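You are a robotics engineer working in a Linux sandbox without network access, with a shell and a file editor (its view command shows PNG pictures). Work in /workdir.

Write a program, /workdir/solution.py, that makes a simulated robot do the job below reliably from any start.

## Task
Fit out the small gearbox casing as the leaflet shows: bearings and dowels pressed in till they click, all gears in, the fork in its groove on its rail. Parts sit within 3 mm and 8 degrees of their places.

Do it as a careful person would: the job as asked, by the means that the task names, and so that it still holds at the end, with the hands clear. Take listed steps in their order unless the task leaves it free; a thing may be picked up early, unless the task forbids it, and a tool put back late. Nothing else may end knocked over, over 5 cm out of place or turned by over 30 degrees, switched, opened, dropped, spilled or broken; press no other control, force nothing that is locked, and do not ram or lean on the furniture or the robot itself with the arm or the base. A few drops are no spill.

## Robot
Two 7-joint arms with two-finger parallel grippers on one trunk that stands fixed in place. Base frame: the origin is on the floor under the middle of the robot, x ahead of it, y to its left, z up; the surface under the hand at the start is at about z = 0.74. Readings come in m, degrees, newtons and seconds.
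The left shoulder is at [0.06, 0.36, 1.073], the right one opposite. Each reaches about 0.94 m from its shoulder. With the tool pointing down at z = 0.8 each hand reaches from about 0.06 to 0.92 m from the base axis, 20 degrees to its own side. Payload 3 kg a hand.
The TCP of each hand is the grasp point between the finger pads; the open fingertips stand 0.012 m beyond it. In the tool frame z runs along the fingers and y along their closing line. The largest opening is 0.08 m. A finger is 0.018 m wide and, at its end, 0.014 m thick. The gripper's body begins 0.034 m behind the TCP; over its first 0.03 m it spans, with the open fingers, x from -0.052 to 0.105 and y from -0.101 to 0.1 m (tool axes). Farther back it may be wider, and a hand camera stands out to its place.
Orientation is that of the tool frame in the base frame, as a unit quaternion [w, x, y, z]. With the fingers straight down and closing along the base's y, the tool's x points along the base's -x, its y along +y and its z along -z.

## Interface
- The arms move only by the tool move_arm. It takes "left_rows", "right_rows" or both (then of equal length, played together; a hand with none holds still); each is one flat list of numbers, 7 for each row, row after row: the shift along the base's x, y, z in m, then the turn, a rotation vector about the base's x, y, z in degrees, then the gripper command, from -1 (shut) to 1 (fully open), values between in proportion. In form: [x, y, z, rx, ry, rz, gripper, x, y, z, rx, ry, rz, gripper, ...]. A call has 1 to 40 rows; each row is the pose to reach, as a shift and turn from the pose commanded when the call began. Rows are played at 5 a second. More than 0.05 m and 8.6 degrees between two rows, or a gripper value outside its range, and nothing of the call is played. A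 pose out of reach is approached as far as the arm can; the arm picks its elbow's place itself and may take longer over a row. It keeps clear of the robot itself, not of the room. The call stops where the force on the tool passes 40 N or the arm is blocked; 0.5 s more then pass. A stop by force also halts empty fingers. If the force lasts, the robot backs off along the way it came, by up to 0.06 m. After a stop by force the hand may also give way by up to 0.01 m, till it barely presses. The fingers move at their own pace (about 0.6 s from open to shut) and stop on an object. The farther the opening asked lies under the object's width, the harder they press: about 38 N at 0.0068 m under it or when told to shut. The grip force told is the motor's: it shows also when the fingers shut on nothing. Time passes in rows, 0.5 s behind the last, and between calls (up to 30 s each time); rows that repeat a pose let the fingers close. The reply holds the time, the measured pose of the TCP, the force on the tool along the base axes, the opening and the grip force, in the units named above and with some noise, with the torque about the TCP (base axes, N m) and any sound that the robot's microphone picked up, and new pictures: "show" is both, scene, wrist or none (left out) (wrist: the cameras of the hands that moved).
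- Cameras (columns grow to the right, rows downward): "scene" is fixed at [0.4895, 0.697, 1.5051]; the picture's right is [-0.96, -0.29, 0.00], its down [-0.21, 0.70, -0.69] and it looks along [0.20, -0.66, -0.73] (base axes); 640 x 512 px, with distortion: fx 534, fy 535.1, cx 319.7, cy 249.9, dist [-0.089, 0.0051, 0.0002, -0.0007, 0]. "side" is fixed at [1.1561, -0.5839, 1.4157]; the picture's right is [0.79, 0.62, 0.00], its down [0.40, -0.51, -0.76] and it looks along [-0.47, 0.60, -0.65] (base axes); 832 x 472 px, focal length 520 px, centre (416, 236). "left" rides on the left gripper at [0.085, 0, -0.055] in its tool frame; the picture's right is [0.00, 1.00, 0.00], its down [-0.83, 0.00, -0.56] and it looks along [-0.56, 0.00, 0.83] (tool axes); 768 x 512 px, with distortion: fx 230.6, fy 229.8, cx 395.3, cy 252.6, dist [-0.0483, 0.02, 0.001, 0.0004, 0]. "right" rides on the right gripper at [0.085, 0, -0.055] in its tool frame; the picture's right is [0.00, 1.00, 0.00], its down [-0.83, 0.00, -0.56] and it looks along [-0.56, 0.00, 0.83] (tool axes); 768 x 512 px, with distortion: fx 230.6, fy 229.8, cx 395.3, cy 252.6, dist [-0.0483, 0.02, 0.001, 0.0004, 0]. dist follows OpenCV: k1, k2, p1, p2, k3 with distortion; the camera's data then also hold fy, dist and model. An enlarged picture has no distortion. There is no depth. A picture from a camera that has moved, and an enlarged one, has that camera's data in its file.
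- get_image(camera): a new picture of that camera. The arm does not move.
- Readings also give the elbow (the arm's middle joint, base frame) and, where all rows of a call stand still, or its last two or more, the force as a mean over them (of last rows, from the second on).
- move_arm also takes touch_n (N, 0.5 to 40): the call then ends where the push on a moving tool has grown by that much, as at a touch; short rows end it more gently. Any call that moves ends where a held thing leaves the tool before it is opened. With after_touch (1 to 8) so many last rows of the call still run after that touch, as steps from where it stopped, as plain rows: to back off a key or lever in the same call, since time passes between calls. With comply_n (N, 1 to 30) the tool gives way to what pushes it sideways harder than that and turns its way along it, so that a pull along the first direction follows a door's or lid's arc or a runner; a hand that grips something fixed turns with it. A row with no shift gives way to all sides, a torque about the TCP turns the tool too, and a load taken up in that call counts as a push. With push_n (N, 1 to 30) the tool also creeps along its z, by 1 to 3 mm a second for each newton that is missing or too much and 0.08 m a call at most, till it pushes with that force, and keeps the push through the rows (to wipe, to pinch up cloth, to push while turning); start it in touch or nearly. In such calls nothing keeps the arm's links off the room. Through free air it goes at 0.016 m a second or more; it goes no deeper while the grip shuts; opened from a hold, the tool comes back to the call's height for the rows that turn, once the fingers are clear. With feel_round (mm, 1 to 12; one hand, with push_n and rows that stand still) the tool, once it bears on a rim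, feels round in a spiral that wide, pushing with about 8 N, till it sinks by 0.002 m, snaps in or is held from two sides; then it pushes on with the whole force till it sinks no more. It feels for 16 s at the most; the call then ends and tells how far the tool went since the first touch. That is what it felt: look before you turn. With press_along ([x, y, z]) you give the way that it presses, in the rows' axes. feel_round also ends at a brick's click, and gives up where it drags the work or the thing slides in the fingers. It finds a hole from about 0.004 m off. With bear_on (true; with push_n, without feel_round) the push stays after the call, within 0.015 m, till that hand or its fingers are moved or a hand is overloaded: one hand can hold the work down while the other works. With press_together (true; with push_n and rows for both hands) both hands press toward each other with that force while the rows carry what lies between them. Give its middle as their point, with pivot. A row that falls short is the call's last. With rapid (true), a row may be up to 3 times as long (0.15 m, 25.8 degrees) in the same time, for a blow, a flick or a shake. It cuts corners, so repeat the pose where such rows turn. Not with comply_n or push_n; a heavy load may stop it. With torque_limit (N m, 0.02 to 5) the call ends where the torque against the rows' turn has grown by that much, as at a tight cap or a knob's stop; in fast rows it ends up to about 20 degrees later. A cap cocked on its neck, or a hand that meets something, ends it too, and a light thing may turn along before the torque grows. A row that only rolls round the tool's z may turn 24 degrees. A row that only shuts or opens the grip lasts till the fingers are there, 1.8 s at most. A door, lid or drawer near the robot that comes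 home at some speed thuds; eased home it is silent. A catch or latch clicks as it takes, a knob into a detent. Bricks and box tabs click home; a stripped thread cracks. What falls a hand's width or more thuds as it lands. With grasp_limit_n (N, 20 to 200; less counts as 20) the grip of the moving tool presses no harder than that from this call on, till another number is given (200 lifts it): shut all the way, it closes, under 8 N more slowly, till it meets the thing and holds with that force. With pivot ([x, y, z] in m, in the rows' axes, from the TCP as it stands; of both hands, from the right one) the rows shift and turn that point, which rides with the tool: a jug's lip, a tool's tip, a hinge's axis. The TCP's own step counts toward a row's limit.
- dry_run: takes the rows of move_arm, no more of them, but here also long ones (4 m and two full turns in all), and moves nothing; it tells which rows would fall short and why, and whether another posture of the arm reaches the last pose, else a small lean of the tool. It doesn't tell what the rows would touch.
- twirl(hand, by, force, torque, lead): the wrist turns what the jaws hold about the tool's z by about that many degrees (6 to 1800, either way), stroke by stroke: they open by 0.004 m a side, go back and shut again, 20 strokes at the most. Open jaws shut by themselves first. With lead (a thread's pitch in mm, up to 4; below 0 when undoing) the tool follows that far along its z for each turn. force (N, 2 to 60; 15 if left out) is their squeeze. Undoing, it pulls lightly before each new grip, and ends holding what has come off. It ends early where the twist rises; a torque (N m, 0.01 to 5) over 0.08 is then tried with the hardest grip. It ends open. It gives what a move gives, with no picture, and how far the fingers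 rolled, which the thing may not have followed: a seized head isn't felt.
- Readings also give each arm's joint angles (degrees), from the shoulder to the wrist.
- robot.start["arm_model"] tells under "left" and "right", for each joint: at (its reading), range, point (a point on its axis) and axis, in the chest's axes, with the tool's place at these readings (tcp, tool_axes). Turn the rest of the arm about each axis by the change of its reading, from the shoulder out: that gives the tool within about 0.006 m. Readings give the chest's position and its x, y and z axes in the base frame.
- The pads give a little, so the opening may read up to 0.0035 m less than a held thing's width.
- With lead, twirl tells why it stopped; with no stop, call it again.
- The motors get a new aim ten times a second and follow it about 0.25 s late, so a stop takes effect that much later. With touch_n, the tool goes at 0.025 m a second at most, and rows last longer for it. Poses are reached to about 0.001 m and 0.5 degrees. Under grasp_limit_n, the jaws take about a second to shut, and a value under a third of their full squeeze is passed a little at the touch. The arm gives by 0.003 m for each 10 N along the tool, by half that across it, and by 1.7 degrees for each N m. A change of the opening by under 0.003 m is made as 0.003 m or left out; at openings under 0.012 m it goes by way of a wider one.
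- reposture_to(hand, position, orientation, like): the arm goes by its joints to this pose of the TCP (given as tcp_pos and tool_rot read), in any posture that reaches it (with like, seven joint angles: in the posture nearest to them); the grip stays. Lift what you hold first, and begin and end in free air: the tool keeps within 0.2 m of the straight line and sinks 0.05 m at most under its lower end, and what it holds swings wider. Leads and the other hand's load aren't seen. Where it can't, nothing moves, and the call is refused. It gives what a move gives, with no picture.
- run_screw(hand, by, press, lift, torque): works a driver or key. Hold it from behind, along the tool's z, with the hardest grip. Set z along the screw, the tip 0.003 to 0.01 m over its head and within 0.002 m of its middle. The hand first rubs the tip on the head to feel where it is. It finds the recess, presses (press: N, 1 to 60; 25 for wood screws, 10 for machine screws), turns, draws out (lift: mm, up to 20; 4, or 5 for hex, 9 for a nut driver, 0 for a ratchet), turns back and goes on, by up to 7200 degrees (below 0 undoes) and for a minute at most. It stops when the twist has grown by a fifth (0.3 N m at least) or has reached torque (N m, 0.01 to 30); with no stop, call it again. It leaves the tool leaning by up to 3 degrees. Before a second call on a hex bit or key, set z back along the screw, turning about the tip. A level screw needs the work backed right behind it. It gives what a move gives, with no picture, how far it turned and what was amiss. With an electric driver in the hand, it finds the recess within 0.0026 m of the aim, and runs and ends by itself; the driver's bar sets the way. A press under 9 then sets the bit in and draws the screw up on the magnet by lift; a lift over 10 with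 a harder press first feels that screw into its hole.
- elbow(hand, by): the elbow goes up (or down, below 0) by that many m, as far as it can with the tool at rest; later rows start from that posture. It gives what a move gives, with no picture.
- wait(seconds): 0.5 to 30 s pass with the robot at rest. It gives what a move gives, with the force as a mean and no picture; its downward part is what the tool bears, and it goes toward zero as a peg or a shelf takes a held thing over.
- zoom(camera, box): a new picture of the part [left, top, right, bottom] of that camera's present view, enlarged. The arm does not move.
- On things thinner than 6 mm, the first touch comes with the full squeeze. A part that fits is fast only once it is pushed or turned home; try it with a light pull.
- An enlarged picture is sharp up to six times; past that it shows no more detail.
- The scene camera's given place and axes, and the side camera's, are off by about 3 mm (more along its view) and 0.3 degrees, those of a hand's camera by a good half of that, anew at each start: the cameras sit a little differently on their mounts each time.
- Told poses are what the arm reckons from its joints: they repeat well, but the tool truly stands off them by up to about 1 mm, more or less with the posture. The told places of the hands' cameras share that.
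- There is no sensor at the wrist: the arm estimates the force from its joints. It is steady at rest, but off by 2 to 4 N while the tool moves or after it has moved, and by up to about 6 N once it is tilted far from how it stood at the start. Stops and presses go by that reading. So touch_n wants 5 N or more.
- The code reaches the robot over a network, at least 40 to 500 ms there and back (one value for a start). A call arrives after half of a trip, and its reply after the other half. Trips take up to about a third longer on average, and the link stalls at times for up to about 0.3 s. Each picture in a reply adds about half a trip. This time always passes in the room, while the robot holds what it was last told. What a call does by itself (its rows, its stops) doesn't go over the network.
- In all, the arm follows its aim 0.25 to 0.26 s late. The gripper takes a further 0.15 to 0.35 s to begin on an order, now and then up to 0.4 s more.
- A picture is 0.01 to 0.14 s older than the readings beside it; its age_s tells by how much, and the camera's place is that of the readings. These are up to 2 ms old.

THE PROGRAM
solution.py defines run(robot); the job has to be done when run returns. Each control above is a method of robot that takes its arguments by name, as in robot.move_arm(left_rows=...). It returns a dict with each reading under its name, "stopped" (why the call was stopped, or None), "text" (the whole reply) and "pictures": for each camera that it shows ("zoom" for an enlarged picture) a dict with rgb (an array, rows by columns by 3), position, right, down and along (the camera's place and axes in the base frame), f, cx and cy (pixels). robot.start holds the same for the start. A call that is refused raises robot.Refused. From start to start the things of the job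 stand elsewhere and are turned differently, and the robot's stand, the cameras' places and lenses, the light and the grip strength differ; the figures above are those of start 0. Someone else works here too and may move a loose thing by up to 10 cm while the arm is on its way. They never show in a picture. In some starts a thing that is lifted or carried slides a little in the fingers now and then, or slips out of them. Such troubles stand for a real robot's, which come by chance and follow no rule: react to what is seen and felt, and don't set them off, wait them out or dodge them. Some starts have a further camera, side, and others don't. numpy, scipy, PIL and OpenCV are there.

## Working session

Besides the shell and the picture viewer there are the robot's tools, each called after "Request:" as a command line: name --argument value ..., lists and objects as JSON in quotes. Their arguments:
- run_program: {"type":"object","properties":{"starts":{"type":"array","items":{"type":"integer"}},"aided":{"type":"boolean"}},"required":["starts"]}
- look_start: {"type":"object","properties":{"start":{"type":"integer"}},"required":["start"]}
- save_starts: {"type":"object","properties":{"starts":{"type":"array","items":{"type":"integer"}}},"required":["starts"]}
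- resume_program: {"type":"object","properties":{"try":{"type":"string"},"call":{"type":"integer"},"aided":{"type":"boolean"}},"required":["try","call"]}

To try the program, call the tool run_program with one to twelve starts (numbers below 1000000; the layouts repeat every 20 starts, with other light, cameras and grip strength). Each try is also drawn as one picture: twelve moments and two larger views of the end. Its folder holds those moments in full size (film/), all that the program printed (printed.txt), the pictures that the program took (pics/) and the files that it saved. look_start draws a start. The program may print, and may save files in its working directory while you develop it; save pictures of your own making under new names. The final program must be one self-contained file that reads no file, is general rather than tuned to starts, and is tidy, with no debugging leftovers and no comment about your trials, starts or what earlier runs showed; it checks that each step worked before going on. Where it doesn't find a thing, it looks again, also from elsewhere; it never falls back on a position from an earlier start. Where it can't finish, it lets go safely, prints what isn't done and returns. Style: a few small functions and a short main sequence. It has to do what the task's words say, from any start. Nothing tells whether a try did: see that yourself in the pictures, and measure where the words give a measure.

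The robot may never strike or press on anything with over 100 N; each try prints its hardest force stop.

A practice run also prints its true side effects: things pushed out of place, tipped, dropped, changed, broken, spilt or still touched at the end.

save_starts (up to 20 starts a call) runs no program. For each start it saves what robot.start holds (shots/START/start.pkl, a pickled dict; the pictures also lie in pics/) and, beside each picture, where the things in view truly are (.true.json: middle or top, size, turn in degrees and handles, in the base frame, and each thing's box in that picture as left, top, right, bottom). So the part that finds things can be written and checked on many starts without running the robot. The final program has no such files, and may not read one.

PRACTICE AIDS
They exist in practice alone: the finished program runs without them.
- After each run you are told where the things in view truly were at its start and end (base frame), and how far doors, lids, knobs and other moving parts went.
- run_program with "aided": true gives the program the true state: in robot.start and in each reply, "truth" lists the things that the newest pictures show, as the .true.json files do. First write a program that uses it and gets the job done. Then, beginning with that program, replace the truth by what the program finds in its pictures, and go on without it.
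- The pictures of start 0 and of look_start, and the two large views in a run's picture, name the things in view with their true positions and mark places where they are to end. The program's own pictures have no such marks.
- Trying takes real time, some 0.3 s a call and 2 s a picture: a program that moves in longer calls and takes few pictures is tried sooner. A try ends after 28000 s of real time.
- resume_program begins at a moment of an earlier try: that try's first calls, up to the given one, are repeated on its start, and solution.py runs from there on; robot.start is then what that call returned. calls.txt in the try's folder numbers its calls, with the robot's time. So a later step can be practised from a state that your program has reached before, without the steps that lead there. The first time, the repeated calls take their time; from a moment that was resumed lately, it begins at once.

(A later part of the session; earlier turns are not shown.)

```bash
cd /workdir && cat src/g_work.py src/h_main.py src/z_debug.py
```

```text
HOVER, DOWEL_LENGTH = 42, 22
FORK_HEIGHTS = (1.6, 0.6, 2.8)


def best_plan(bench, part, seat, arms):
    """The best way to the seat, or else to a place where the part can be taken anew; None if there is neither."""
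    ways = list(pinches(bench.relief(part), part))
    others = [other for other in bench.loose if other is not part]
    relief = Relief(bench.casing, others + bench.fitted)
    stands = [s for s in STANDS if s.kind is part.kind and s.at != seat.at
              and all(apart(p.middle, bench.casing(s.entry)) > 25 for p in bench.loose)]
    options = list(plans(arms, ways, relief, bench.casing, [seat] + stands))
    if not options and part.kind.flat:
        x, y, z = bench.casing.inv()(relief.free_spot(part.middle))
        options = plans(arms, ways, relief, bench.casing, [Seat('board', part.kind, (x, y), z, z + 18)])
    plan = min(options, key=lambda plan: plan.cost + 1.5 * (plan.seat != seat), default=None)
    note_plan(bench, plan)  #D
    return plan


def grasp(bench, arm, tool):
    """Goes down to a pose with the fingers set and shuts them."""
    bench.travel(arm, tool.raised(20))
    if not arm.lower(tool, step=4):
        raise Trouble('the fingers met something on the way down')
    arm.set_opening(0)


def let_go(arm, back=0):
    """Opens the fingers just enough, draws them back that far and lifts them clear."""
    arm.plan = None
    if arm.opening == 0:
        arm.set_opening(min(round(arm.width) + FINGER_PLAY + 1, 80))
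    if back:
        arm.move(arm.pose * Pose(-back * UP), step=8)
    clear = arm.pose.raised(HOVER)
    if not arm.move(clear, step=15):
        arm.move(clear, step=15)


def take(bench, arm, part, options, width):
    """Pinches a part across that width by the best of these costs and tool poses; gives the arm that holds it."""
    arm, tool = bench.go_to_best(options, [arm], width + 8, HOVER, part)
    grasp(bench, arm, tool)
    if abs(arm.width - width) > 3:
        bench.doubt(part)
        raise Trouble(f'the fingers missed the {part.kind.name}')
    bench.loose.remove(part)
    arm.plan = Plan(0, arm, part.kind, tool, tool.inv() * unrolled(part.pose), None, None)
    return arm


def lay_down(bench, arm, tilt, room):
    """Lays the part that an arm holds on the board with that tilt, where it has that much room."""
    kind, hold, relief = arm.plan.kind, arm.plan.hold, bench.relief()
    spot, options = relief.free_spot(arm.pose.pos, room), []
    for more in range(0, 360, 30):
        rot = leaning((arm.pose * hold).heading + more, tilt)
        skin = kind.shape.skin @ rot.T
        tool = Pose(spot - (*(skin.min(0) + skin.max(0))[:2] / 2, skin[:, 2].min()), rot) * hold.inv()
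        short = shortfall(relief, tool, kind)
        tool = tool.raised(short)
        options.append((short / 3 + relief.crowding(tool, kind.width + 8) + arm.strain(tool) + arm.effort(tool), tool))
    tool = cheapest(options)[1]
    bench.travel(arm, tool.raised(10), hold(kind.shape.skin))
    arm.lower(tool)
    if arm.let_slip():
        raise Trouble(f'the {kind.name} has slipped')
    let_go(arm, back=25)
    bench.loose.append(Part(kind, tool * hold))


def top_grips(relief, dowel, width):
    """Costs and tool poses that pinch a lying dowel from above, across that width."""
    by_ends = width > DOWEL.width
    for flip, skew, side in itertools.product((0, 180), np.linspace(-1, 1, 9), np.linspace(-1, 1, 7)):
        rot = turn((dowel.pose.heading + 90 * by_ends + flip + 20 * skew) * UP) @ DOWN
        tool = Pose(dowel.middle + side * (6 if by_ends else 11) * rot[:, 0] + (7 + TIP_GAP) * UP, rot)
        lift = np.clip(0.3 - relief.gap(tool, hand_points(width + 8), 1), 0, 2)
        yield skew ** 2 + side ** 2 + lift / 2, tool.raised(lift)


def pull_clear(bench, arm, dowel):
    """Takes a dowel by its sides or its ends and lays it where there is room."""
    relief, widths = bench.relief(dowel), [DOWEL.width] + [DOWEL_LENGTH] * (dowel.pose.tilt > 75)
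    width = min(widths, key=lambda width: min(
        cost + relief.crowding(tool, width + 8) for cost, tool in top_grips(relief, dowel, width)))
    note('pull clear by', width)  #D
    lay_down(bench, take(bench, arm, dowel, top_grips(relief, dowel, width), width), dowel.pose.tilt, 32)


def turn_over(bench, arm, shaft):
    """Takes a shaft that rests on its top by the foot, and lays it down with its top up."""
    kind, pose = shaft.kind, unrolled(shaft.pose)
    options = [(abs(pitch + 110) / 5 - flip / 100, pose * Pose(9 * UP, turn((0, pitch, 0)) @ turn(flip * UP) @ DOWN))
               for pitch in range(-125, -100, 5) for flip in (0, 180)]
    note('turn over')  #D
    lay_down(bench, take(bench, arm, shaft, options, 2 * kind.shape.solids[0, 0]), 60 + kind.tilts[-1] / 3, 44)
    bench.lose(bench.loose[-1])


def remedy(bench, part, plan):
    """What has to be done first to a part that the fingers cannot take well as it lies; None if nothing."""
    if part.kind is DOWEL:
        relief = bench.relief(part)
        poor = plan is None or part.pose.tilt > 60 and (
            contact(DOWEL, plan.hold) < 7 or relief.crowding(plan.pick, DOWEL.width + FINGER_PLAY) > 1)
        return pull_clear if poor and np.linalg.norm(relief.free_spot(part.middle) - part.middle) > 12 else None
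    return turn_over if plan is None and part.kind in SHAFTS and part.pose.tilt > 95 else None


def pick(bench, seat, looker, view, part):
    """Grips a part for the seat; gives the arm that holds it, or None if the part had to be moved first."""
    kind, plan = part.kind, best_plan(bench, part, seat, bench.arms)
    if step := remedy(bench, part, plan):
        tools = [(0, Pose(part.middle + (40 + kind.size / 2) * UP, turn(yaw * UP) @ DOWN)) for yaw in range(0, 360, 30)]
        arm, _ = bench.go_to_best(tools, [looker], opening=30)
        bench.look_close(arm, part, [view] if arm is looker else [])
        return step(bench, arm, part)
    views = {looker: [view]}
    for _ in range(3):
        if plan:
            arm, expected, plan.arm.opening = plan.arm, part.pose, kind.width + FINGER_PLAY
            bench.travel(arm, plan.pick.raised(HOVER))
            views[arm] = [bench.look_close(arm, part, views.get(arm, []))]
            plan = best_plan(bench, part, seat, [arm])
            if np.linalg.norm(part.pose(kind.shape.skin) - expected(kind.shape.skin), axis=1).max() < 9:
                break
    if not plan:
        bench.doubt(part)
        raise Trouble(f'there is no room to take the {kind.name}')
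    grasp(bench, arm, plan.pick)
    if not holds(arm, kind):
        bench.doubt(part)
        raise Trouble(f'the fingers missed the {kind.name}')
    bench.loose.remove(part)
    bench.ear.clicked = False
    arm.plan = plan._replace(hold=centred(arm.pose.inv() * plan.pick * plan.hold, kind))
    return arm


def holds(arm, kind):
    return abs(arm.width - (kind.width - 1)) < 2.5


def centred(hold, kind):
    """The part in the tool once the pads have pushed its axis into the plane between them."""
    point = (kind.grip - 6) * UP
    rot = turn(np.degrees(np.cross(hold.axis, unit(hold.axis * (1, 0, 1))))) @ hold.rot
    return Pose(hold(point) * (1, 0, 1) - rot @ point, rot)


def look_in_hand(arm):
    """Measures how the part sits in the fingers."""
    kind, hold = arm.plan.kind, arm.plan.hold
    if not holds(arm, kind):
        raise Trouble(f'the {kind.name} has slipped')
    view = arm.look((arm.pose * hold)(kind.shape.skin), margin=12)
    screens = [(hand_screen(round(arm.width)), arm.pose)]
    pivot = hold(hold.inv()(6 * UP) * UP)
    frame = arm.pose * Pose(pivot, np.c_[np.cross((0, 1, 0), hold.axis), (0, 1, 0), hold.axis])

    def fit_from(x=0, z=0, pitch=0, spin=0):
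        slide = Pose((x, 0, z), turn((0, pitch, 0)) @ turn(spin * UP))
        found, share = fit([view], kind.shape, frame * slide * frame.inv() * arm.pose * hold,
                           (0.6, 0.15, 0.8, 0.2, 1, 3), frame, screens)
        return found, share * (1 - abs(pitch) / 250)

    pose, quality = fit_from()
    if quality < 0.9 * kind.usual:
        most = max(24, 1000 / kind.size)
        slides = [*itertools.product((-2, 0, 2), range(-9, 7, 3), spaced(-most, most, 4.5))]
        if kind is FORK:
            slides += itertools.product([0], (-3, 0, 3), (-4, 0, 4), range(-25, 26, 5))
        pose, quality = max([(pose, 1.15 * quality), *itertools.starmap(fit_from, slides)], key=by_quality)
    note_hold(arm, kind, hold, pose, frame, quality)  #D
    show('hand', view, kind.shape, pose, screens)  #D
    arm.plan = arm.plan._replace(hold=arm.pose.inv() * pose)


def aim(bench, arm):
    """Measures the part in the hand and the casing around its seat."""
    look_in_hand(arm)
    bench.look_at_casing(arm, arm.plan.seat)


def home_pose(bench, arm):
    """The tool's pose with the part that it holds home."""
    return bench.casing * arm.plan.home * arm.plan.hold.inv()


def replan(bench, arm):
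    """Chooses anew how the part is turned in its seat, for the way it now sits in the fingers."""
    plan, options = arm.plan, []
    for cost, home in places(bench.relief(), bench.casing, plan.seat, plan.hold):
        tool = bench.casing * home * plan.hold.inv()
        options.append((cost + arm.strain(tool) + arm.effort(tool), home))
    cost, home = cheapest(options + [(np.inf, None)])
    arm.plan = plan._replace(home=home if cost < 10 else None)
    note('replan', cost)  #D
    if arm.plan.home is None:
        raise Trouble(f'the {plan.kind.name} has turned too far in the fingers')


def line_up(bench, arm):
    """Brings the part to just over its seat, measuring on the way."""
    seat = arm.plan.seat
    over = (seat.mouth - seat.foot) * UP - FORK_RUN * (seat.kind is FORK) * bench.casing.rot[:, 1]
    for _ in range(3):
        held = arm.plan.hold
        bench.travel(arm, home_pose(bench, arm).shifted(over).raised(45), held(seat.kind.shape.skin))
        aim(bench, arm)
        if held.angle_to(arm.plan.hold) < 7 and arm.strain(home_pose(bench, arm)) < 6:
            break
        replan(bench, arm)
    arm.go(home_pose(bench, arm).shifted(over).raised(45), step=10)
    if not arm.lower(home_pose(bench, arm).shifted(over).raised(10), step=5):
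        raise Trouble(f'the {seat.kind.name} met something over its seat')
    aim(bench, arm)


def sink(arm, goal):
    """Lowers a part into a hole, easing it in if it sticks and feeling round if it stands on the rim.

    Tells whether it went in.
    """
    def short():
        return arm.pose.pos[2] - goal.pos[2] > (3.9 if arm.plan.kind is DOWEL else 3.2)

    push = np.clip(7 + arm.force[2], 4, 11)
    if not arm.lower(goal) and not arm.let_slip():
        arm.push_down(push, wiggle=0.8)
    if short() and not arm.let_slip():
        arm.play([arm.pose] * 5, push_n=9, feel_round=3, press_along=[0, 0, -1])
    note('depth', arm.pose.pos - goal.pos)  #D
    return not short() and not arm.let_slip()


def insert(bench, arm):
    """Puts the part straight down into its seat, as far as the fingers can go with it."""
    seat, home = arm.plan.seat, home_pose(bench, arm)
    arm.go(home.raised(seat.mouth - seat.foot + 3), step=10)
    compare('over', bench, arm, seat.kind, arm.pose * arm.plan.hold)  #D
    if not sink(arm, home.raised(shortfall(bench.relief(), home, seat.kind))):
        raise Trouble(f'the {seat.kind.name} did not go in')


def slide_in(bench, arm, height):
    """Slides the fork sideways into its groove, that far over its place, and lowers it on the rail's boss."""
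    home = home_pose(bench, arm)
    level = home.raised(height)
    start = level.shifted(-FORK_RUN * bench.casing.rot[:, 1])
    arm.go(start.raised(12), step=10)
    if not arm.lower(start, step=4):
        raise Trouble('the fork met something beside its groove')
    if not arm.lower(level, step=1.2, touch=7) and not arm.at(level, 2.2):
        arm.move(start, step=4)
        raise Trouble('the fork did not go into its groove')
    arm.move(home.raised(0.6))


def deliver(bench, arm):
    """Gets the part that an arm holds into its seat, with a fresh start if it does not go in."""
    kind = arm.plan.kind
    for height in FORK_HEIGHTS:
        try:
            line_up(bench, arm)
            return slide_in(bench, arm, height) if kind is FORK else insert(bench, arm)
        except Trouble as trouble:
            note('!! again:', str(trouble))  #D
            if height == FORK_HEIGHTS[-1] or not holds(arm, kind) or arm.plan.home is None:
                raise trouble
            arm.move(arm.pose.raised(15), step=5)


def sits(bench, part, seat):
    """Whether a part, as it was seen, is in that seat."""
    middle = part.kind.core.mean(0) * UP
    for pose in [part.pose] + [flipped(part.kind, part.pose)] * part.kind.two_way:
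        off = seat.pose.inv() * bench.casing.inv() * pose
        x, y, z = off(middle) - middle
        if np.hypot(x, y) < 3 and -3 - seat.press < z < (min(seat.mouth - seat.foot - 1.2, 5) if seat.press else 3) and off.tilt < 7:
            return part.kind is not FORK or abs(off.yaw) < 12
    return False


def look_at_released(bench, arm, kind, pose):
    """The part that was let go at that pose, as it is seen now."""
    view, screens = arm.look(pose(kind.shape.skin)), bench.screens(arm)
    seen, quality = fit([view], kind.shape, pose, (1, 1, 2, 2, 2, 2), screens=screens, reaches=(1.8, 1.2, 0.7, 0.4))
    note('check', quality / kind.usual, seen(kind.core.mean(0)) - pose(kind.core.mean(0)), seen.tilt)  #D
    show('check', view, kind.shape, seen, screens)  #D
    compare('check', bench, arm, kind, seen)  #D
    return Part(kind, seen, quality / kind.usual)


def push_on(bench, seat):
    """Pushes on a seat's part with the shut fingers, harder till it clicks; gives how far it then stands proud."""
    top = bench.casing((*seat.at, seat.foot + seat.kind.shape.height + 1))
    tools = [(0, Pose(top + 12 * UP, turn(yaw * UP) @ DOWN)) for yaw in range(0, 360, 15)]
    arm, tool = bench.go_to_best(tools, opening=0, lift=12)
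    arm.lower(tool.raised(1.5), step=3)
    arm.push_down(18, rows=6)
    for wiggle in (0, 1.5):
        if not bench.ear.clicked:
            arm.push_down(30, wiggle=wiggle)
    proud = arm.pose.pos[2] - tool.pos[2] + seat.press
    note('press', proud, bench.ear.clicked)  #D
    arm.go(tool.raised(30))
    return proud


def press(bench, seat):
    """Presses a part home and checks by ear and by its height that it is."""
    proud = push_on(bench, seat)
    if not (abs(proud) < 4 if bench.ear.clicked else -2 < proud < 2 + seat.press):
        bench.filled.remove(seat)
        bench.lose(bench.part_in(seat))
        bench.loose.append(Part(seat.kind, bench.casing * seat.pose, 1.5))
        raise Trouble(f'the {seat.name} does not sit in its seat')
    if not bench.ear.clicked and proud > seat.press - 2:
        raise Trouble(f'the {seat.name} did not click')


def press_loosened(bench):
    """Presses on the bearings, through the shafts in them, while one is heard to have come loose."""
    stacks = {seat.at: seat for seat in bench.filled if any(seat.at == at for at, _ in RINGS)}
    for seat in reversed(stacks.values()):
        if bench.ear.loosened:
            bench.ear.clicked = False
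            push_on(bench, seat)
    bench.ear.loosened = 0


def place(bench, arm):
    """Delivers the part that an arm holds and lets go; gives the part as it is then seen."""
    deliver(bench, arm)
    plan, pushed_aside = arm.plan, apart(arm.pose.pos, home_pose(bench, arm).pos) > 1.5
    let_go(arm)
    if pushed_aside:
        bench.look_at_casing(arm, plan.seat)
    return look_at_released(bench, arm, plan.kind, bench.casing * plan.home)


def put_in(bench, seat):
    """One go at a seat: it ends with the part in it, or where it can be taken anew."""
    looker, view, part = bench.locate(seat)
    if not sits(bench, part, seat):
        arm = pick(bench, seat, looker, view, part)
        if arm is None:
            return
        part = place(bench, arm)
        bench.loose.append(Part(part.kind, part.pose, 1.5))
        if part.score < 0.65:
            return bench.lose(part)
    if sits(bench, part, seat):
        bench.loose = [other for other in bench.loose if np.linalg.norm(other.middle - part.middle) > 1]
        bench.filled.append(seat)


def put_back(bench, arm):
    """Sets the part that an arm holds down where it came from."""
    plan = arm.plan
    skin = plan.hold(plan.kind.shape.skin)
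    arm.move(arm.pose.raised(10), step=5)
    bench.travel(arm, plan.pick.raised(HOVER), skin)
    if not arm.lower(plan.pick, step=3) and arm.pose.pos[2] > plan.pick.pos[2] + 10:
        sink(arm, plan.pick)
    bench.loose.append(Part(plan.kind, arm.pose * plan.hold, 1.5))


def recover(bench):
    """Leaves both hands empty and clear after a step went wrong."""
    for arm in bench.arms:
        if arm.plan and not arm.let_slip():
            with contextlib.suppress(Trouble):
                put_back(bench, arm)
        if arm.let_slip():
            bench.lose(Part(arm.plan.kind, arm.pose * arm.plan.hold))
        if arm.pose.pos[2] < bench.casing.pos[2] + 200:
            let_go(arm)
        arm.plan = None


def fit_seat(bench, seat):
    """Tries till the seat has its part, pressed home where it has to be; tells whether it has."""
    bench.ear.clicked, bench.lost, bench.drops, bench.doubted = False, None, [], []
    for _ in range(10):
        note('=====', seat.name)  #D
        try:
            if seat not in bench.filled:
                put_in(bench, seat)
            if seat in bench.filled:
                if seat.press:
                    press(bench, seat)
                press_loosened(bench)
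                return True
        except (Trouble, bench.refused) as trouble:
            note('!!', str(trouble))  #D
            print(f'{seat.name}: {trouble}')
            recover(bench)
    return False


def run(robot):
    bench, left = Bench(robot), list(JOB)
    watch(bench, robot)  #D
    try:
        bench.start()
        while left and fit_seat(bench, left[0]):
            left.pop(0)
    except (Trouble, robot.Refused) as trouble:
        print(trouble)
    for arm in bench.arms:
        with contextlib.suppress(Trouble, robot.Refused):
            bench.travel(arm, arm.rest)
    print('Not done: ' + ', '.join(seat.name for seat in left) if left else 'All parts are fitted.')
    finish(bench)  #D


import pickle, time
DBG = dict(n=0, truth={}, t0=time.process_time(), clock=0)
TRUE_NAME = {'ring magnet': 'ring magnet', 'final drive wheel': 'final drive wheel', 'layshaft': 'two-gear layshaft', 'reverse gear': 'reverse gear', 'drive shaft': 'grooved drive shaft', 'selector fork': 'bronze selector fork', 'selector rail': 'selector rail', 'red bearing': 'red-sealed bearing', 'small bearing': 'small sealed bearing', 'dowel': 'locating dowel'}
LOG = open('log.txt', 'w', buffering=1)
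def fmt(x):
    if isinstance(x, (str, bool, np.bool_)) or x is None: return str(x)
    if np.ndim(x): return '(' + ' '.join('%.1f' % v if abs(v) > 5 else '%.2f' % v for v in x) + ')'
    return '%.2f' % x
def note(*a): LOG.write('%5.0f ' % DBG['clock'] + ' '.join(map(fmt, a)) + '\n')
class Spy:
    def __init__(s, robot): s.robot = robot
    def __getattr__(s, k):
        v = getattr(s.robot, k)
        if k not in ('move_arm', 'zoom'): return v
        def f(**kw):
            r = v(**kw); DBG['clock'] = r.get('clock', DBG['clock']); DBG['calls'] = DBG.get('calls', 0) + 1
            if k == 'zoom': DBG['truth'] = r.get('truth', []); DBG['pic'] = r['pictures']['zoom']; DBG['z'] = DBG.get('z', 0) + 1
            return r
        return f
def watch(bench, robot):
    DBG['bench'] = bench
    for a in bench.arms: a.robot = Spy(robot)
def log_play(arm, poses, options):
    r = arm.reply
    extra = [l[:150] for l in r['text'].split('\n') if not l.startswith(('clock', 'left_', 'right_', 'chest', 'right joints', 'left joints', 'stops so', 'truth', 'it sank'))]
    err = arm.told + np.median(arm.biases[-9:], 0) - poses[-1].pos
    DBG.setdefault('moves', []).append((DBG['clock'], arm.side, [pz(p) for p in poses], arm.angles, list(options)))
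    if options or extra or np.abs(err).max() > 1.5:
        note('   mv', arm.side[0], str(len(poses)), ','.join(options), 'at', arm.pose.pos, 'err', err, arm.pose.angle_to(poses[-1]), 'F', r[arm.side + '_ft_force'], 'w', arm.width, 'g', arm.squeeze, 'q', str([round(a) for a in arm.angles]).replace(' ', ''), ' | '.join(extra))
def overlay(view, E, im=None):
    im = view.rgb.copy() if im is None else im
    for u in view.project(E[:, :3]): cv2.circle(im, tuple((u * 16).astype(int).tolist()), 18, (0, 255, 0), -1, cv2.LINE_AA, 4)
    return im
def keep(tag, im, data):
    DBG['n'] += 1; name = 'd%03d_%s' % (DBG['n'], tag); cv2.imwrite(name + '.jpg', im[:, :, ::-1]); note('      pic', name, 'call', str(DBG['calls'] + 2))
    DBG.setdefault('data', {})[name] = dict(data, P={k: v for k, v in DBG['pic'].items() if k != 'rgb'}, z=DBG['z'], truth=DBG['truth'])
    pickle.dump(DBG['data'], open('data.pkl', 'wb'))
def pz(p): return (p.pos, p.rot)
def show(tag, view, shape, pose, screens):
    b = DBG['bench']
    keep(tag, overlay(view, view.visible(shape, pose, screens)), dict(pose=pz(pose), eye=view.eye, casing=pz(b.casing), width=[a.width for a in b.arms], tools=[pz(a.pose) for a in b.arms], hold=DBG.get('hold')))
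def show_parts(bench, view, seen):
    im = view.rgb.copy()
    for p in seen:
        overlay(view, view.visible(p.kind.shape, p.pose)[::2], im); u = view.project(p.middle).astype(int)
        cv2.putText(im, '%s %.2f' % (p.kind.name[:12], p.score), (int(u[0]) - 30, int(u[1]) - 25), 0, 0.45, (255, 255, 0), 1, cv2.LINE_AA)
    note('seen', '; '.join('%s %.2f %s t%.0f' % (p.kind.name, p.score, fmt(bench.casing.inv()(p.middle)), p.pose.tilt) for p in seen))
    keep('seen', im, dict(eye=view.eye, casing=pz(bench.casing)))
def compare(tag, bench, arm, kind, pose):
    c = pose([20, 0, 14] if kind is FORK else [0, 0, round(kind.shape.height + 0.6) / 2])
    T = [t for t in DBG['truth'] if t['name'] == TRUE_NAME[kind.name]]
    low = pose(kind.cloud); low = (low[:, 2] - ground(bench.casing, low)).min()
    msg = ['  ', tag, 'est', c, 'tilt', pose.tilt, 'low', low]
    if T and tag != 'over':
        t = min(T, key=lambda t: np.linalg.norm(np.array(t['centre']) * 1000 - c)); msg += ['est-true', c - np.array(t['centre']) * 1000, 'true tilt', t['tilt']]
    note(*msg)
def note_plan(bench, p):
    if p is None: return note('plan none')
    place = bench.casing * p.home * p.hold.inv()
    note('plan %.1f %s pick(y%.0f t%.0f) place(y%.0f t%.0f) -> %s contact %.1f' % (p.cost, p.arm.side[0], p.arm.coords(p.pick)[5], 180 - p.pick.tilt, p.arm.coords(place)[5], 180 - place.tilt, p.seat.name, contact(p.seat.kind, p.hold)))
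def note_hold(arm, kind, hold, pose, frame, quality):
    d = frame.inv() * pose * (arm.pose * hold).inv() * frame
    DBG['hold'] = (kind.name, pz(hold))
    note('hold', quality / kind.usual, 'shift', d.pos, 'rot', Rotation.from_matrix(d.rot).as_rotvec(degrees=True), 'w', arm.width)
    compare('hand', DBG['bench'], arm, kind, pose)
def finish(bench):
    pickle.dump(DBG['moves'], open('moves.pkl', 'wb'))
    print('fitted', len(bench.fitted), 'clock', DBG['clock'], 'cpu %.0f' % (time.process_time() - DBG['t0']), 'calls', DBG['calls'])
```

```bash
cd /workdir && cp -r src src_v5 && cat lg.py show.sh mont.py && grep -n "small bearing\|=====\|!!" runs/024_start100/log.txt | head -80 && grep " pic " runs/024_start100/log.txt | head -60
```

```text
"""summary of runs: python lg.py 014 [-v]"""
import sys,glob,re
for d in sorted(glob.glob('runs/%s_*'%sys.argv[1]),key=lambda d:int(d.split('start')[1])):
    try: L=open(d+'/log.txt').read().split('\n')
    except: print(d,'no log'); continue
    P=open(d+'/printed.txt').read().strip().split('\n')
    print('##',d[5:],'|',' | '.join(p[:110] for p in P[-2:]))
    seat=''
    for l in L:
        if '=====' in l: seat=l.split('=====')[1].strip()
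        bad='!!' in l or 'feel_round' in l or 'comply' in l or 'passed its limit' in l or 'thud' in l or 'plan none' in l or 'blocked' in l or 'left the' in l
        m=re.search(r'hand est.*est-true \((\S+) (\S+) (\S+)\)',l)
        if m and max(abs(float(x)) for x in m.groups())>3: bad=True
        m=re.search(r'^ *\d+ (hold|check) (\S+)',l)
        if m and float(m.group(2))<.45: bad=True
        if bad: print('   ',seat[:12].ljust(12),re.sub(' +',' ',l)[:int(sys.argv[2]) if len(sys.argv)>2 else 150])
#!/bin/bash
grep -v " pic " runs/$1/log.txt | awk -v a=$2 -v b=$3 '$1>=a && $1<=b' | sed 's/  */ /g; s/the force on the tool changed by as much as was asked.*/touch/; s/; the commanded pose.*//; s/stopped in row/stop/; s/ g [0-9.]* q [^ ]*//; s/push_n,feel_round,press_along/FEEL/; s/the \(left\|right\) tool went since the first touch/went/' | cut -c1-${4:-200}
import sys,cv2,numpy as np
out=sys.argv[1]; n=int(sys.argv[2]); sc=float(sys.argv[3]); fs=sys.argv[4:]
ims=[cv2.imread(f) for f in fs]
h=max(i.shape[0] for i in ims); w=max(i.shape[1] for i in ims)
P=[]
for f,i in zip(fs,ims):
    c=np.zeros((h,w,3),np.uint8); c[:i.shape[0],:i.shape[1]]=i
    if sc!=1: c=cv2.resize(c,None,fx=sc,fy=sc,interpolation=cv2.INTER_AREA if sc<1 else cv2.INTER_CUBIC)
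    cv2.putText(c,f.split('/')[-1][:-4],(3,12),cv2.FONT_HERSHEY_SIMPLEX,0.45,(0,255,255),1)
    P.append(c)
while len(P)%n: P.append(np.zeros_like(P[0]))
cv2.imwrite(out,np.vstack([np.hstack(P[k:k+n]) for k in range(0,len(P),n)]))
6:   22 seen small bearing 0.93 (-67.9 -194.4 20.7) t2; selector fork 0.87 (-8.0 -359.4 15.4) t17; dowel 1.15 (54.7 -381.8 4.15) t94; dowel 0.99 (-92.7 -353.0 4.46) t88
8:   29 seen small bearing 1.12 (-67.8 -194.7 19.8) t4; red bearing 0.99 (-124.0 -142.5 21.1) t9; selector fork 1.02 (-7.9 -360.7 14.7) t18; small bearing 0.97 (-126.2 -85.6 20.8) t1; reverse gear 0.84 (51.9 -174.9 24.2) t2; dowel 1.19 (-92.9 -353.1 4.45) t85; dowel 0.94 (54.5 -381.9 4.41) t87
10:   37 seen red bearing 1.14 (-123.8 -142.9 23.1) t1; small bearing 1.17 (-125.9 -86.0 21.0) t1; small bearing 1.09 (-67.5 -195.5 20.1) t2; reverse gear 0.95 (52.1 -174.9 24.2) t3; ring magnet 0.88 (-111.3 -7.7 26.8) t22
18:   55 ===== red bearing
19:   60 seen red bearing 1.06 (-125.7 -143.4 22.4) t3; small bearing 1.21 (-128.0 -86.4 21.7) t1; small bearing 1.07 (-69.5 -195.8 20.8) t1; ring magnet 1.14 (-112.5 -8.5 24.3) t2
49:   97 ===== middle bearing
50:  102 seen small bearing 1.10 (-127.8 -86.2 20.1) t2; small bearing 1.10 (-69.9 -195.4 21.0) t1; ring magnet 1.00 (-112.4 -7.4 22.6) t3
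53:  106 close small bearing 1.15 (0.01 0.35 1.18) 0.17
80:  137 ===== third bearing
81:  146 seen small bearing 1.11 (-67.8 -194.8 19.8) t2; reverse gear 0.94 (53.2 -174.6 22.9) t1
84:  148 close small bearing 1.17 (-0.01 0.16 0.99) 0.20
90:  157 !! again: the hand was stopped on its way
91:  157 !! the hand was stopped on its way
92:  160 ===== third bearing
93:  162 seen reverse gear 0.98 (52.3 -174.8 23.4) t2; small bearing 0.91 (-34.7 -122.3 19.0) t3; ring magnet 1.05 (-110.7 -6.7 21.5) t5
95:  174 seen small bearing 1.03 (-34.9 -122.3 18.9) t5; reverse gear 1.02 (52.1 -174.8 23.8) t1; ring magnet 1.14 (-110.7 -6.9 21.2) t4
98:  174 !! there is no room to take the small bearing
99:  176 ===== third bearing
100:  178 seen small bearing 0.93 (-34.7 -122.2 18.8) t3; reverse gear 0.98 (51.6 -174.4 24.4) t2; ring magnet 1.05 (-110.7 -6.5 20.7) t5
102:  181 seen small bearing 0.92 (-34.6 -122.0 18.8) t5; reverse gear 0.90 (52.4 -174.6 23.7) t1; ring magnet 1.03 (-110.5 -6.6 21.0) t4
105:  181 !! there is no room to take the small bearing
106:  183 ===== third bearing
107:  185 seen reverse gear 0.97 (52.3 -174.7 23.8) t2; small bearing 0.81 (-34.5 -122.3 19.0) t5; ring magnet 1.04 (-110.5 -6.4 20.5) t5
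109:  188 seen reverse gear 1.00 (52.0 -174.7 23.9) t1; small bearing 0.85 (-34.8 -122.1 19.1) t4
112:  188 !! there is no room to take the small bearing
113:  190 ===== third bearing
114:  192 seen reverse gear 0.99 (51.8 -174.5 24.3) t2; ring magnet 0.97 (-110.8 -6.2 20.3) t5; small bearing 0.68 (-34.7 -122.2 18.9) t3
116:  197 seen reverse gear 1.07 (52.0 -174.3 25.0) t1; small bearing 0.85 (-34.9 -121.6 19.6) t5; ring magnet 1.25 (-110.8 -5.6 20.0) t2
118:  202 seen reverse gear 1.02 (51.5 -174.3 24.7) t0; ring magnet 1.15 (-110.5 -6.4 20.5) t3; small bearing 0.72 (-34.7 -122.0 19.3) t5
121:  202 !! there is no room to take the small bearing
122:  204 ===== third bearing
125:  210 seen reverse gear 1.08 (51.9 -174.3 25.2) t1; small bearing 0.88 (-34.5 -123.0 28.1) t34; ring magnet 1.25 (-111.0 -5.4 19.7) t2
127:  219 seen reverse gear 1.01 (51.5 -174.3 24.7) t0; ring magnet 1.13 (-110.5 -6.2 20.1) t4; small bearing 0.71 (-37.6 -121.8 27.3) t56
130:  219 !! there is no room to take the small bearing
131:  225 ===== third bearing
132:  227 seen reverse gear 0.99 (51.7 -174.1 24.8) t1; ring magnet 1.08 (-110.5 -6.0 20.1) t4; small bearing 0.73 (-36.2 -121.0 27.2) t45
134:  241 seen reverse gear 1.08 (51.8 -174.2 25.0) t1; small bearing 0.91 (-34.5 -123.0 28.5) t34; ring magnet 1.23 (-111.0 -5.5 19.7) t2
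140:  273 seen reverse gear 1.08 (51.7 -174.3 25.1) t1; ring magnet 1.25 (-111.2 -5.4 19.6) t2; small bearing 0.71 (-34.7 -123.1 28.3) t33
160:  371 seen final drive wheel 1.17 (-41.3 367.8 31.6) t38; small bearing 0.70 (-218.4 560.1 17.2) t49
186:  508 seen reverse gear 1.04 (51.6 -173.6 25.0) t0; small bearing 0.67 (-42.3 28.7 34.9) t95; small bearing 0.67 (-42.3 28.7 34.9) t95; small bearing 0.67 (-42.3 28.7 34.9) t95
235:  772 seen reverse gear 1.08 (51.9 -174.3 25.3) t1; ring magnet 1.26 (-110.7 -5.7 20.3) t2; small bearing 0.66 (-34.9 -121.5 19.5) t7
237:  780 seen reverse gear 0.96 (51.2 -174.3 24.5) t0; small bearing 0.67 (-10.9 -49.6 56.3) t73
239:  780 !! no small bearing was found
240:  787 ===== third bearing
241:  790 seen reverse gear 0.98 (51.7 -174.4 24.7) t1; small bearing 0.92 (-34.7 -122.1 19.3) t5; ring magnet 1.05 (-110.6 -6.1 20.1) t5
243:  803 seen small bearing 0.96 (-34.8 -121.9 18.8) t6; reverse gear 1.01 (51.5 -174.2 24.4) t0; ring magnet 1.15 (-110.7 -6.2 20.5) t2; small bearing 0.67 (-3.66 -52.7 54.7) t72
246:  803 !! there is no room to take the small bearing
247:  805 ===== third bearing
248:  807 seen reverse gear 0.96 (51.7 -174.3 24.6) t2; small bearing 0.89 (-34.5 -122.2 18.8) t4; ring magnet 1.07 (-110.5 -6.1 20.1) t5
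250:  810 seen small bearing 0.89 (-35.0 -121.9 18.9) t5; reverse gear 0.91 (51.6 -174.4 24.3) t1; ring magnet 1.10 (-110.7 -6.5 20.8) t2; small bearing 0.70 (-3.00 -51.7 53.4) t75
253:  810 !! there is no room to take the small bearing
254:  812 ===== third bearing
255:  814 seen reverse gear 0.98 (51.9 -174.4 24.3) t2; ring magnet 1.04 (-110.5 -6.1 20.5) t4; small bearing 0.79 (-34.5 -122.1 18.9) t4
257:  819 seen reverse gear 1.09 (51.8 -174.2 24.9) t1; small bearing 0.97 (-35.1 -121.5 19.6) t2; ring magnet 1.23 (-110.7 -5.9 20.4) t2
259:  824 seen reverse gear 1.01 (51.7 -174.3 24.7) t1; ring magnet 1.21 (-110.2 -6.3 20.6) t1; small bearing 0.79 (-34.7 -121.9 19.8) t3; small bearing 0.69 (-1.65 -50.6 52.5) t75
262:  824 !! there is no room to take the small bearing
   11       pic d001_casing call 9
   22       pic d002_seen call 14
   29       pic d003_seen call 17
   37       pic d004_seen call 19
   47       pic d005_seen call 23
   52       pic d006_seen call 25
   55       pic d007_seen call 27
   60       pic d008_seen call 29
   63       pic d009_close call 31
   75       pic d010_hand call 37
   75       pic d011_casing call 38
   79       pic d012_hand call 41
   79       pic d013_casing call 42
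   86       pic d014_check call 47
  102       pic d015_seen call 56
  106       pic d016_close call 59
  115       pic d017_hand call 64
  115       pic d018_casing call 65
  119       pic d019_hand call 68
  119       pic d020_casing call 69
  126       pic d021_check call 74
  146       pic d022_seen call 84
  148       pic d023_close call 86
  162       pic d024_seen call 94
  174       pic d025_seen call 96
  178       pic d026_seen call 100
  181       pic d027_seen call 102
  185       pic d028_seen call 105
  188       pic d029_seen call 107
  192       pic d030_seen call 111
  197       pic d031_seen call 113
  202       pic d032_seen call 115
  205       pic d033_seen call 118
  210       pic d034_seen call 120
  219       pic d035_seen call 122
  227       pic d036_seen call 125
  241       pic d037_seen call 127
  250       pic d038_seen call 129
  256       pic d039_seen call 131
  273       pic d040_seen call 133
  280       pic d041_seen call 135
  284       pic d042_seen call 137
  300       pic d043_seen call 139
  312       pic d044_seen call 142
  330       pic d045_seen call 145
  336       pic d046_seen call 147
  342       pic d047_seen call 149
  360       pic d048_seen call 154
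  367       pic d049_seen call 157
  371       pic d050_seen call 159
  376       pic d051_seen call 161
  389       pic d052_seen call 164
  407       pic d053_seen call 166
  420       pic d054_seen call 169
  439       pic d055_seen call 172
  444       pic d056_seen call 174
  451       pic d057_seen call 176
  470       pic d058_seen call 181
  476       pic d059_seen call 183
  479       pic d060_seen call 185
```

```bash
cd /workdir && ./show.sh 024_start100 137 182 && python mont.py m1.png 2 0.8 runs/024_start100/d022_seen.jpg runs/024_start100/d024_seen.jpg runs/024_start100/d025_seen.jpg runs/024_start100/d029_seen.jpg
```

```text
 137 ===== third bearing
 146 seen small bearing 1.11 (-67.8 -194.8 19.8) t2; reverse gear 0.94 (53.2 -174.6 22.9) t1
 146 plan 1.9 r pick(y-0 t2) place(y-45 t0) -> third bearing contact 3.5
 148 close small bearing 1.17 (-0.01 0.16 0.99) 0.20
 148 part est (655.9 -189.9 757.4) tilt 0.00 low 0.56 est-true (0.90 0.13 0.42) true tilt 0.00
 148 plan 1.6 r pick(y-0 t0) place(y-45 t0) -> third bearing contact 4.0
 153 mv r 6 touch_n at (655.9 -189.9 768.9) err (0.22 0.27 -0.28) 0.00 F (0.80 -0.30 0.40) w 37.60 
 157 mv r 14 at (702.7 -87.5 846.1) err (-21.5 -46.0 7.9) 13.89 F (-1.50 -0.50 0.50) w 0.00 stop 9 (right hand): the held thing left the tool
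 157 !! again: the hand was stopped on its way
 157 !! the hand was stopped on its way
 160 ===== third bearing
 162 seen reverse gear 0.98 (52.3 -174.8 23.4) t2; small bearing 0.91 (-34.7 -122.3 19.0) t3; ring magnet 1.05 (-110.7 -6.7 21.5) t5
 174 seen small bearing 1.03 (-34.9 -122.3 18.9) t5; reverse gear 1.02 (52.1 -174.8 23.8) t1; ring magnet 1.14 (-110.7 -6.9 21.2) t4
 174 plan none
 174 !! there is no room to take the small bearing
 176 ===== third bearing
 178 seen small bearing 0.93 (-34.7 -122.2 18.8) t3; reverse gear 0.98 (51.6 -174.4 24.4) t2; ring magnet 1.05 (-110.7 -6.5 20.7) t5
 181 seen small bearing 0.92 (-34.6 -122.0 18.8) t5; reverse gear 0.90 (52.4 -174.6 23.7) t1; ring magnet 1.03 (-110.5 -6.6 21.0) t4
 181 plan none
 181 !! there is no room to take the small bearing
```

View /workdir/m1.png

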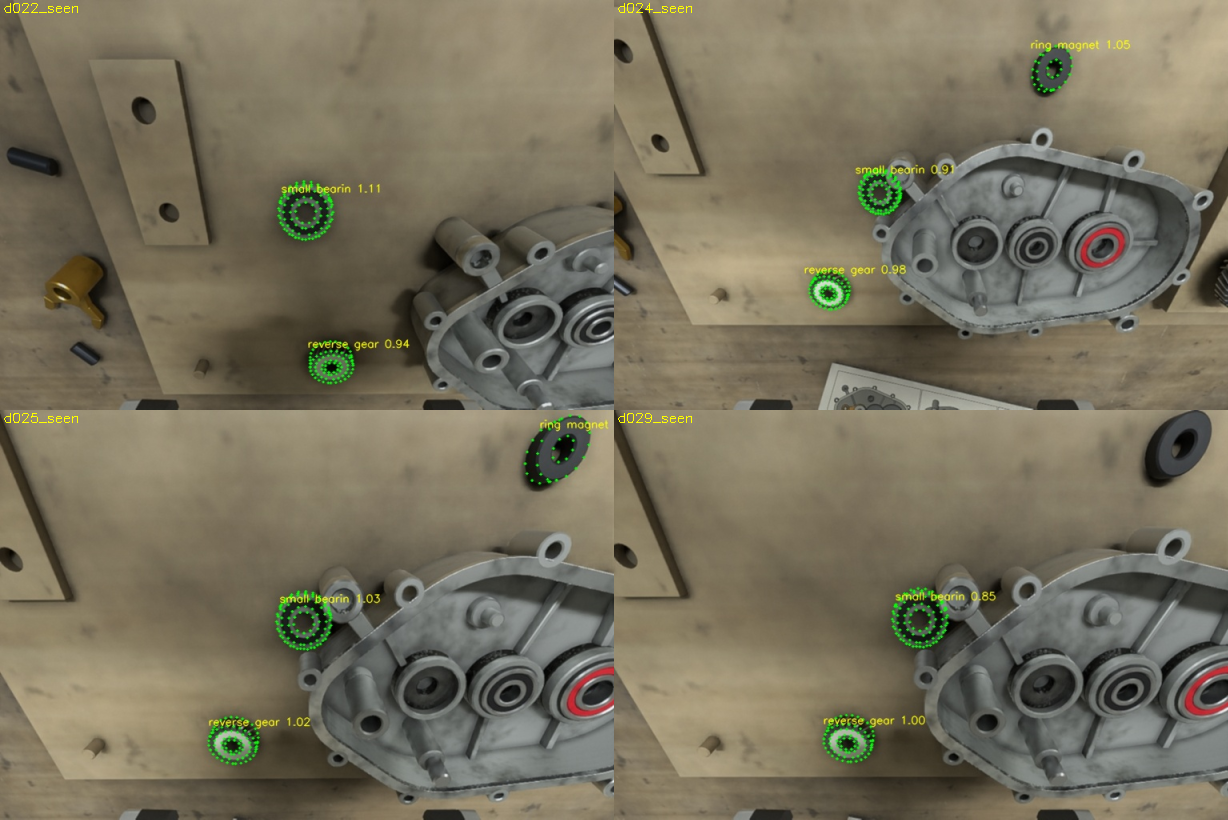

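```bash
cd /workdir && grep -n "===== selector fork" runs/024_start116/log.txt | head -3; awk '/===== selector fork/{f=1} f' runs/024_start116/log.txt | sed 's/  */ /g' | cut -c1-230 | head -42; echo ...; awk '/===== selector fork/{f++} f>=8' runs/024_start116/log.txt | sed 's/  */ /g' | cut -c1-230 | head -36
```

```text
243:  345 ===== selector fork
255:  364 ===== selector fork
267:  379 ===== selector fork
 345 ===== selector fork
 353 seen selector fork 1.04 (-56.4 -345.5 19.3) t1; dowel 1.33 (-115.4 -227.1 17.0) t90; dowel 0.91 (-34.2 -260.1 16.4) t98
 353 pic d064_seen call 209
 353 plan 1.4 r pick(y10 t1) place(y60 t0) -> selector fork contact 13.5
 356 close wide 0.84
 356 close selector fork 0.85 (-0.50 -0.01 1.58) 1.35
 356 pic d065_close call 211
 356 part est (572.7 -387.5 753.8) tilt 0.00 low 1.70 est-true (0.74 1.48 -0.17) true tilt 1.00
 356 plan 1.3 r pick(y10 t0) place(y60 t0) -> selector fork contact 15.0
 361 mv r 6 touch_n at (558.0 -400.3 769.2) err (0.51 0.11 5.4) 0.00 F (-2.20 -1.20 2.60) w 27.20 g 0.10 q [-11,27,5,136,-7,18,-10] stopped in row 5 (right hand): the force on the tool changed by as much as was asked; the commande
 363 mv r 3 touch_n at (557.8 -400.6 769.1) err (0.31 -0.19 5.3) 0.00 F (-2.20 -0.90 2.60) w 27.20 g 0.10 q [-11,27,6,136,-7,17,-10] stopped in row 3 (right hand): the force on the tool changed by as much as was asked; the command
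 363 !! the fingers met something on the way down
 364 ===== selector fork
 366 seen selector fork 0.96 (-56.4 -345.5 19.8) t1; dowel 1.19 (-115.7 -226.6 16.9) t90; dowel 0.84 (-34.5 -260.1 17.0) t99
 366 pic d066_seen call 217
 366 plan 1.4 r pick(y10 t1) place(y60 t0) -> selector fork contact 14.0
 369 close wide 0.84
 369 close selector fork 0.84 (-0.36 -0.32 1.12) 1.26
 369 pic d067_close call 219
 369 part est (572.9 -387.5 753.9) tilt 0.00 low 1.80 est-true (-0.12 1.46 -0.07) true tilt 1.00
 369 plan 1.3 r pick(y10 t0) place(y60 t0) -> selector fork contact 14.5
 376 mv r 6 touch_n at (558.1 -400.8 769.4) err (0.45 -0.28 5.4) 0.00 F (-1.80 -0.50 1.40) w 26.80 g 0.00 q [-11,27,5,136,-7,17,-10] stopped in row 6 (right hand): the force on the tool changed by as much as was asked; the command
 377 mv r 3 touch_n at (558.0 -400.9 769.3) err (0.35 -0.38 5.3) 0.00 F (-2.10 -0.90 2.40) w 26.80 g 0.20 q [-11,27,5,136,-7,17,-10] stopped in row 3 (right hand): the force on the tool changed by as much as was asked; the command
 377 !! the fingers met something on the way down
 379 ===== selector fork
 380 seen selector fork 0.94 (-56.0 -345.6 19.6) t1; dowel 1.21 (-115.7 -227.0 17.0) t90; dowel 0.76 (-34.7 -260.2 16.7) t99
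 380 pic d068_seen call 226
 380 plan 1.4 r pick(y10 t1) place(y60 t0) -> selector fork contact 14.0
 383 close wide 0.84
 383 close selector fork 0.85 (0.46 0.09 1.37) 1.26
 383 pic d069_close call 228
 383 part est (573.1 -387.6 755.2) tilt 0.00 low 3.06 est-true (0.13 1.43 1.19) true tilt 1.00
 383 plan 1.3 r pick(y10 t0) place(y60 t0) -> selector fork contact 15.0
 388 mv r 6 touch_n at (558.5 -401.4 769.3) err (0.55 -0.85 4.15) 0.00 F (-0.60 -1.40 2.90) w 27.20 g 0.20 q [-11,27,5,135,-7,18,-10] stopped in row 6 (right hand): the force on the tool changed by as much as was asked; the comman
 390 mv r 3 touch_n at (558.5 -401.2 769.1) err (0.55 -0.65 3.95) 0.00 F (-3.60 -3.40 11.5) w 27.20 g 0.10 q [-11,27,5,135,-7,17,-10] 
 390 !! the fingers met something on the way down
 391 mv r 4 at (557.5 -400.8 806.5) err (-1.00 0.40 -4.60) 0.00 F (-2.10 -1.70 -1.00) w 27.20 g 0.10 q [-12,21,6,137,-6,22,-11] 
 391 ===== selector fork
 394 seen selector fork 0.97 (-55.4 -345.5 20.0) t1; dowel 1.19 (-115.6 -226.4 17.0) t90; dowel 0.81 (-34.4 -259.9 16.9) t99
 394 pic d070_seen call 235
 394 plan 1.4 r pick(y10 t1) place(y60 t0) -> selector fork contact 14.5
 397 close wide 0.86
...
 445 ===== selector fork
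 448 seen selector fork 0.96 (-53.8 -345.8 19.7) t1; dowel 1.20 (-115.7 -227.0 17.4) t90; dowel 1.01 (-34.3 -259.9 16.2) t90
 448 pic d078_seen call 268
 448 plan 1.5 r pick(y26 t1) place(y75 t0) -> selector fork contact 14.0
 450 close wide 0.83
 450 close selector fork 0.84 (-0.32 -0.21 1.56) 1.30
 450 pic d079_close call 270
 450 part est (575.4 -387.8 754.1) tilt 0.00 low 1.99 est-true (0.40 2.23 0.12) true tilt 1.00
 450 plan 1.3 r pick(y11 t0) place(y60 t0) -> selector fork contact 14.5
 456 mv r 6 touch_n at (560.5 -400.8 769.4) err (0.20 0.07 5.3) 0.00 F (-1.80 -0.70 2.80) w 27.20 g 0.00 q [-8,27,3,135,-5,18,-12] stopped in row 6 (right hand): the force on the tool changed by as much as was asked; the commanded
 457 mv r 3 touch_n at (560.6 -400.7 769.4) err (0.30 0.17 5.3) 0.00 F (-2.30 -1.80 2.60) w 27.20 g 0.30 q [-8,27,3,135,-5,18,-12] stopped in row 3 (right hand): the force on the tool changed by as much as was asked; the commanded
 457 !! the fingers met something on the way down
 459 ===== selector fork
 460 seen selector fork 0.94 (-53.4 -345.5 19.6) t1; dowel 1.22 (-115.8 -226.9 17.5) t90; dowel 1.02 (-34.5 -259.6 16.2) t89
 460 pic d080_seen call 276
 460 plan 1.4 r pick(y11 t1) place(y60 t0) -> selector fork contact 14.0
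 463 close wide 0.85
 463 close selector fork 0.85 (-0.09 -0.70 1.28) 1.33
 463 pic d081_close call 278
 463 part est (575.7 -387.8 754.3) tilt 0.00 low 2.15 est-true (-0.25 2.18 0.28) true tilt 1.00
 463 plan 1.4 r pick(y27 t0) place(y75 t0) -> selector fork contact 14.5
 468 mv r 6 touch_n at (560.8 -401.1 764.3) err (0.55 0.44 -0.01) 0.00 F (-1.20 -1.30 1.60) w 26.80 g 0.00 q [-11,28,5,134,-8,18,-25] 
 474 hold 0.94 shift (-0.46 -0.01 -0.12) rot (0.08 1.09 -0.83) w 20.40
 474 hand est (625.2 -142.6 876.0) tilt 1.24 low 104.33 est-true (-0.79 1.35 0.02) true tilt 1.00
 474 pic d082_hand call 283
 474 refit (-0.31 2.50 1.13) -0.09 0.20 0.54
 474 pic d083_casing call 284
 481 mv r 8 touch_n at (624.8 -158.7 853.0) err (0.22 0.91 0.17) 0.00 F (-1.00 -1.40 1.40) w 20.40 g 38.20 q [0,28,20,117,-14,36,-47] 
 481 hold 0.98 shift (-0.18 -0.04 0.14) rot (-0.00 0.08 0.09) w 20.40
 481 hand est (625.2 -138.4 843.3) tilt 0.00 low 70.19 est-true (-0.79 1.63 0.26) true tilt 1.00
 481 pic d084_hand call 287
 481 refit (0.10 0.05 0.04) -0.11 0.16 0.50
 481 pic d085_casing call 288
 487 mv r 4 touch_n at (624.9 -158.5 837.3) err (-0.70 -0.49 -0.04) 0.00 F (-1.50 -0.70 0.60) w 20.40 g 37.80 q [0,30,19,117,-15,35,-47] 
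 491 mv r 18 touch_n at (625.0 -137.5 837.3) err (-0.54 -0.59 0.06) 0.00 F (-1.20 -2.40 -0.60) w 20.40 g 38.10 q [2,31,19,115,-15,36,-45] 
 494 mv r 7 touch_n at (625.0 -130.5 837.3) err (-0.15 -0.59 -0.14) 0.00 F (-1.20 -3.40 -0.50) w 20.40 g 37.90 q [3,31,19,114,-15,36,-44] 
```

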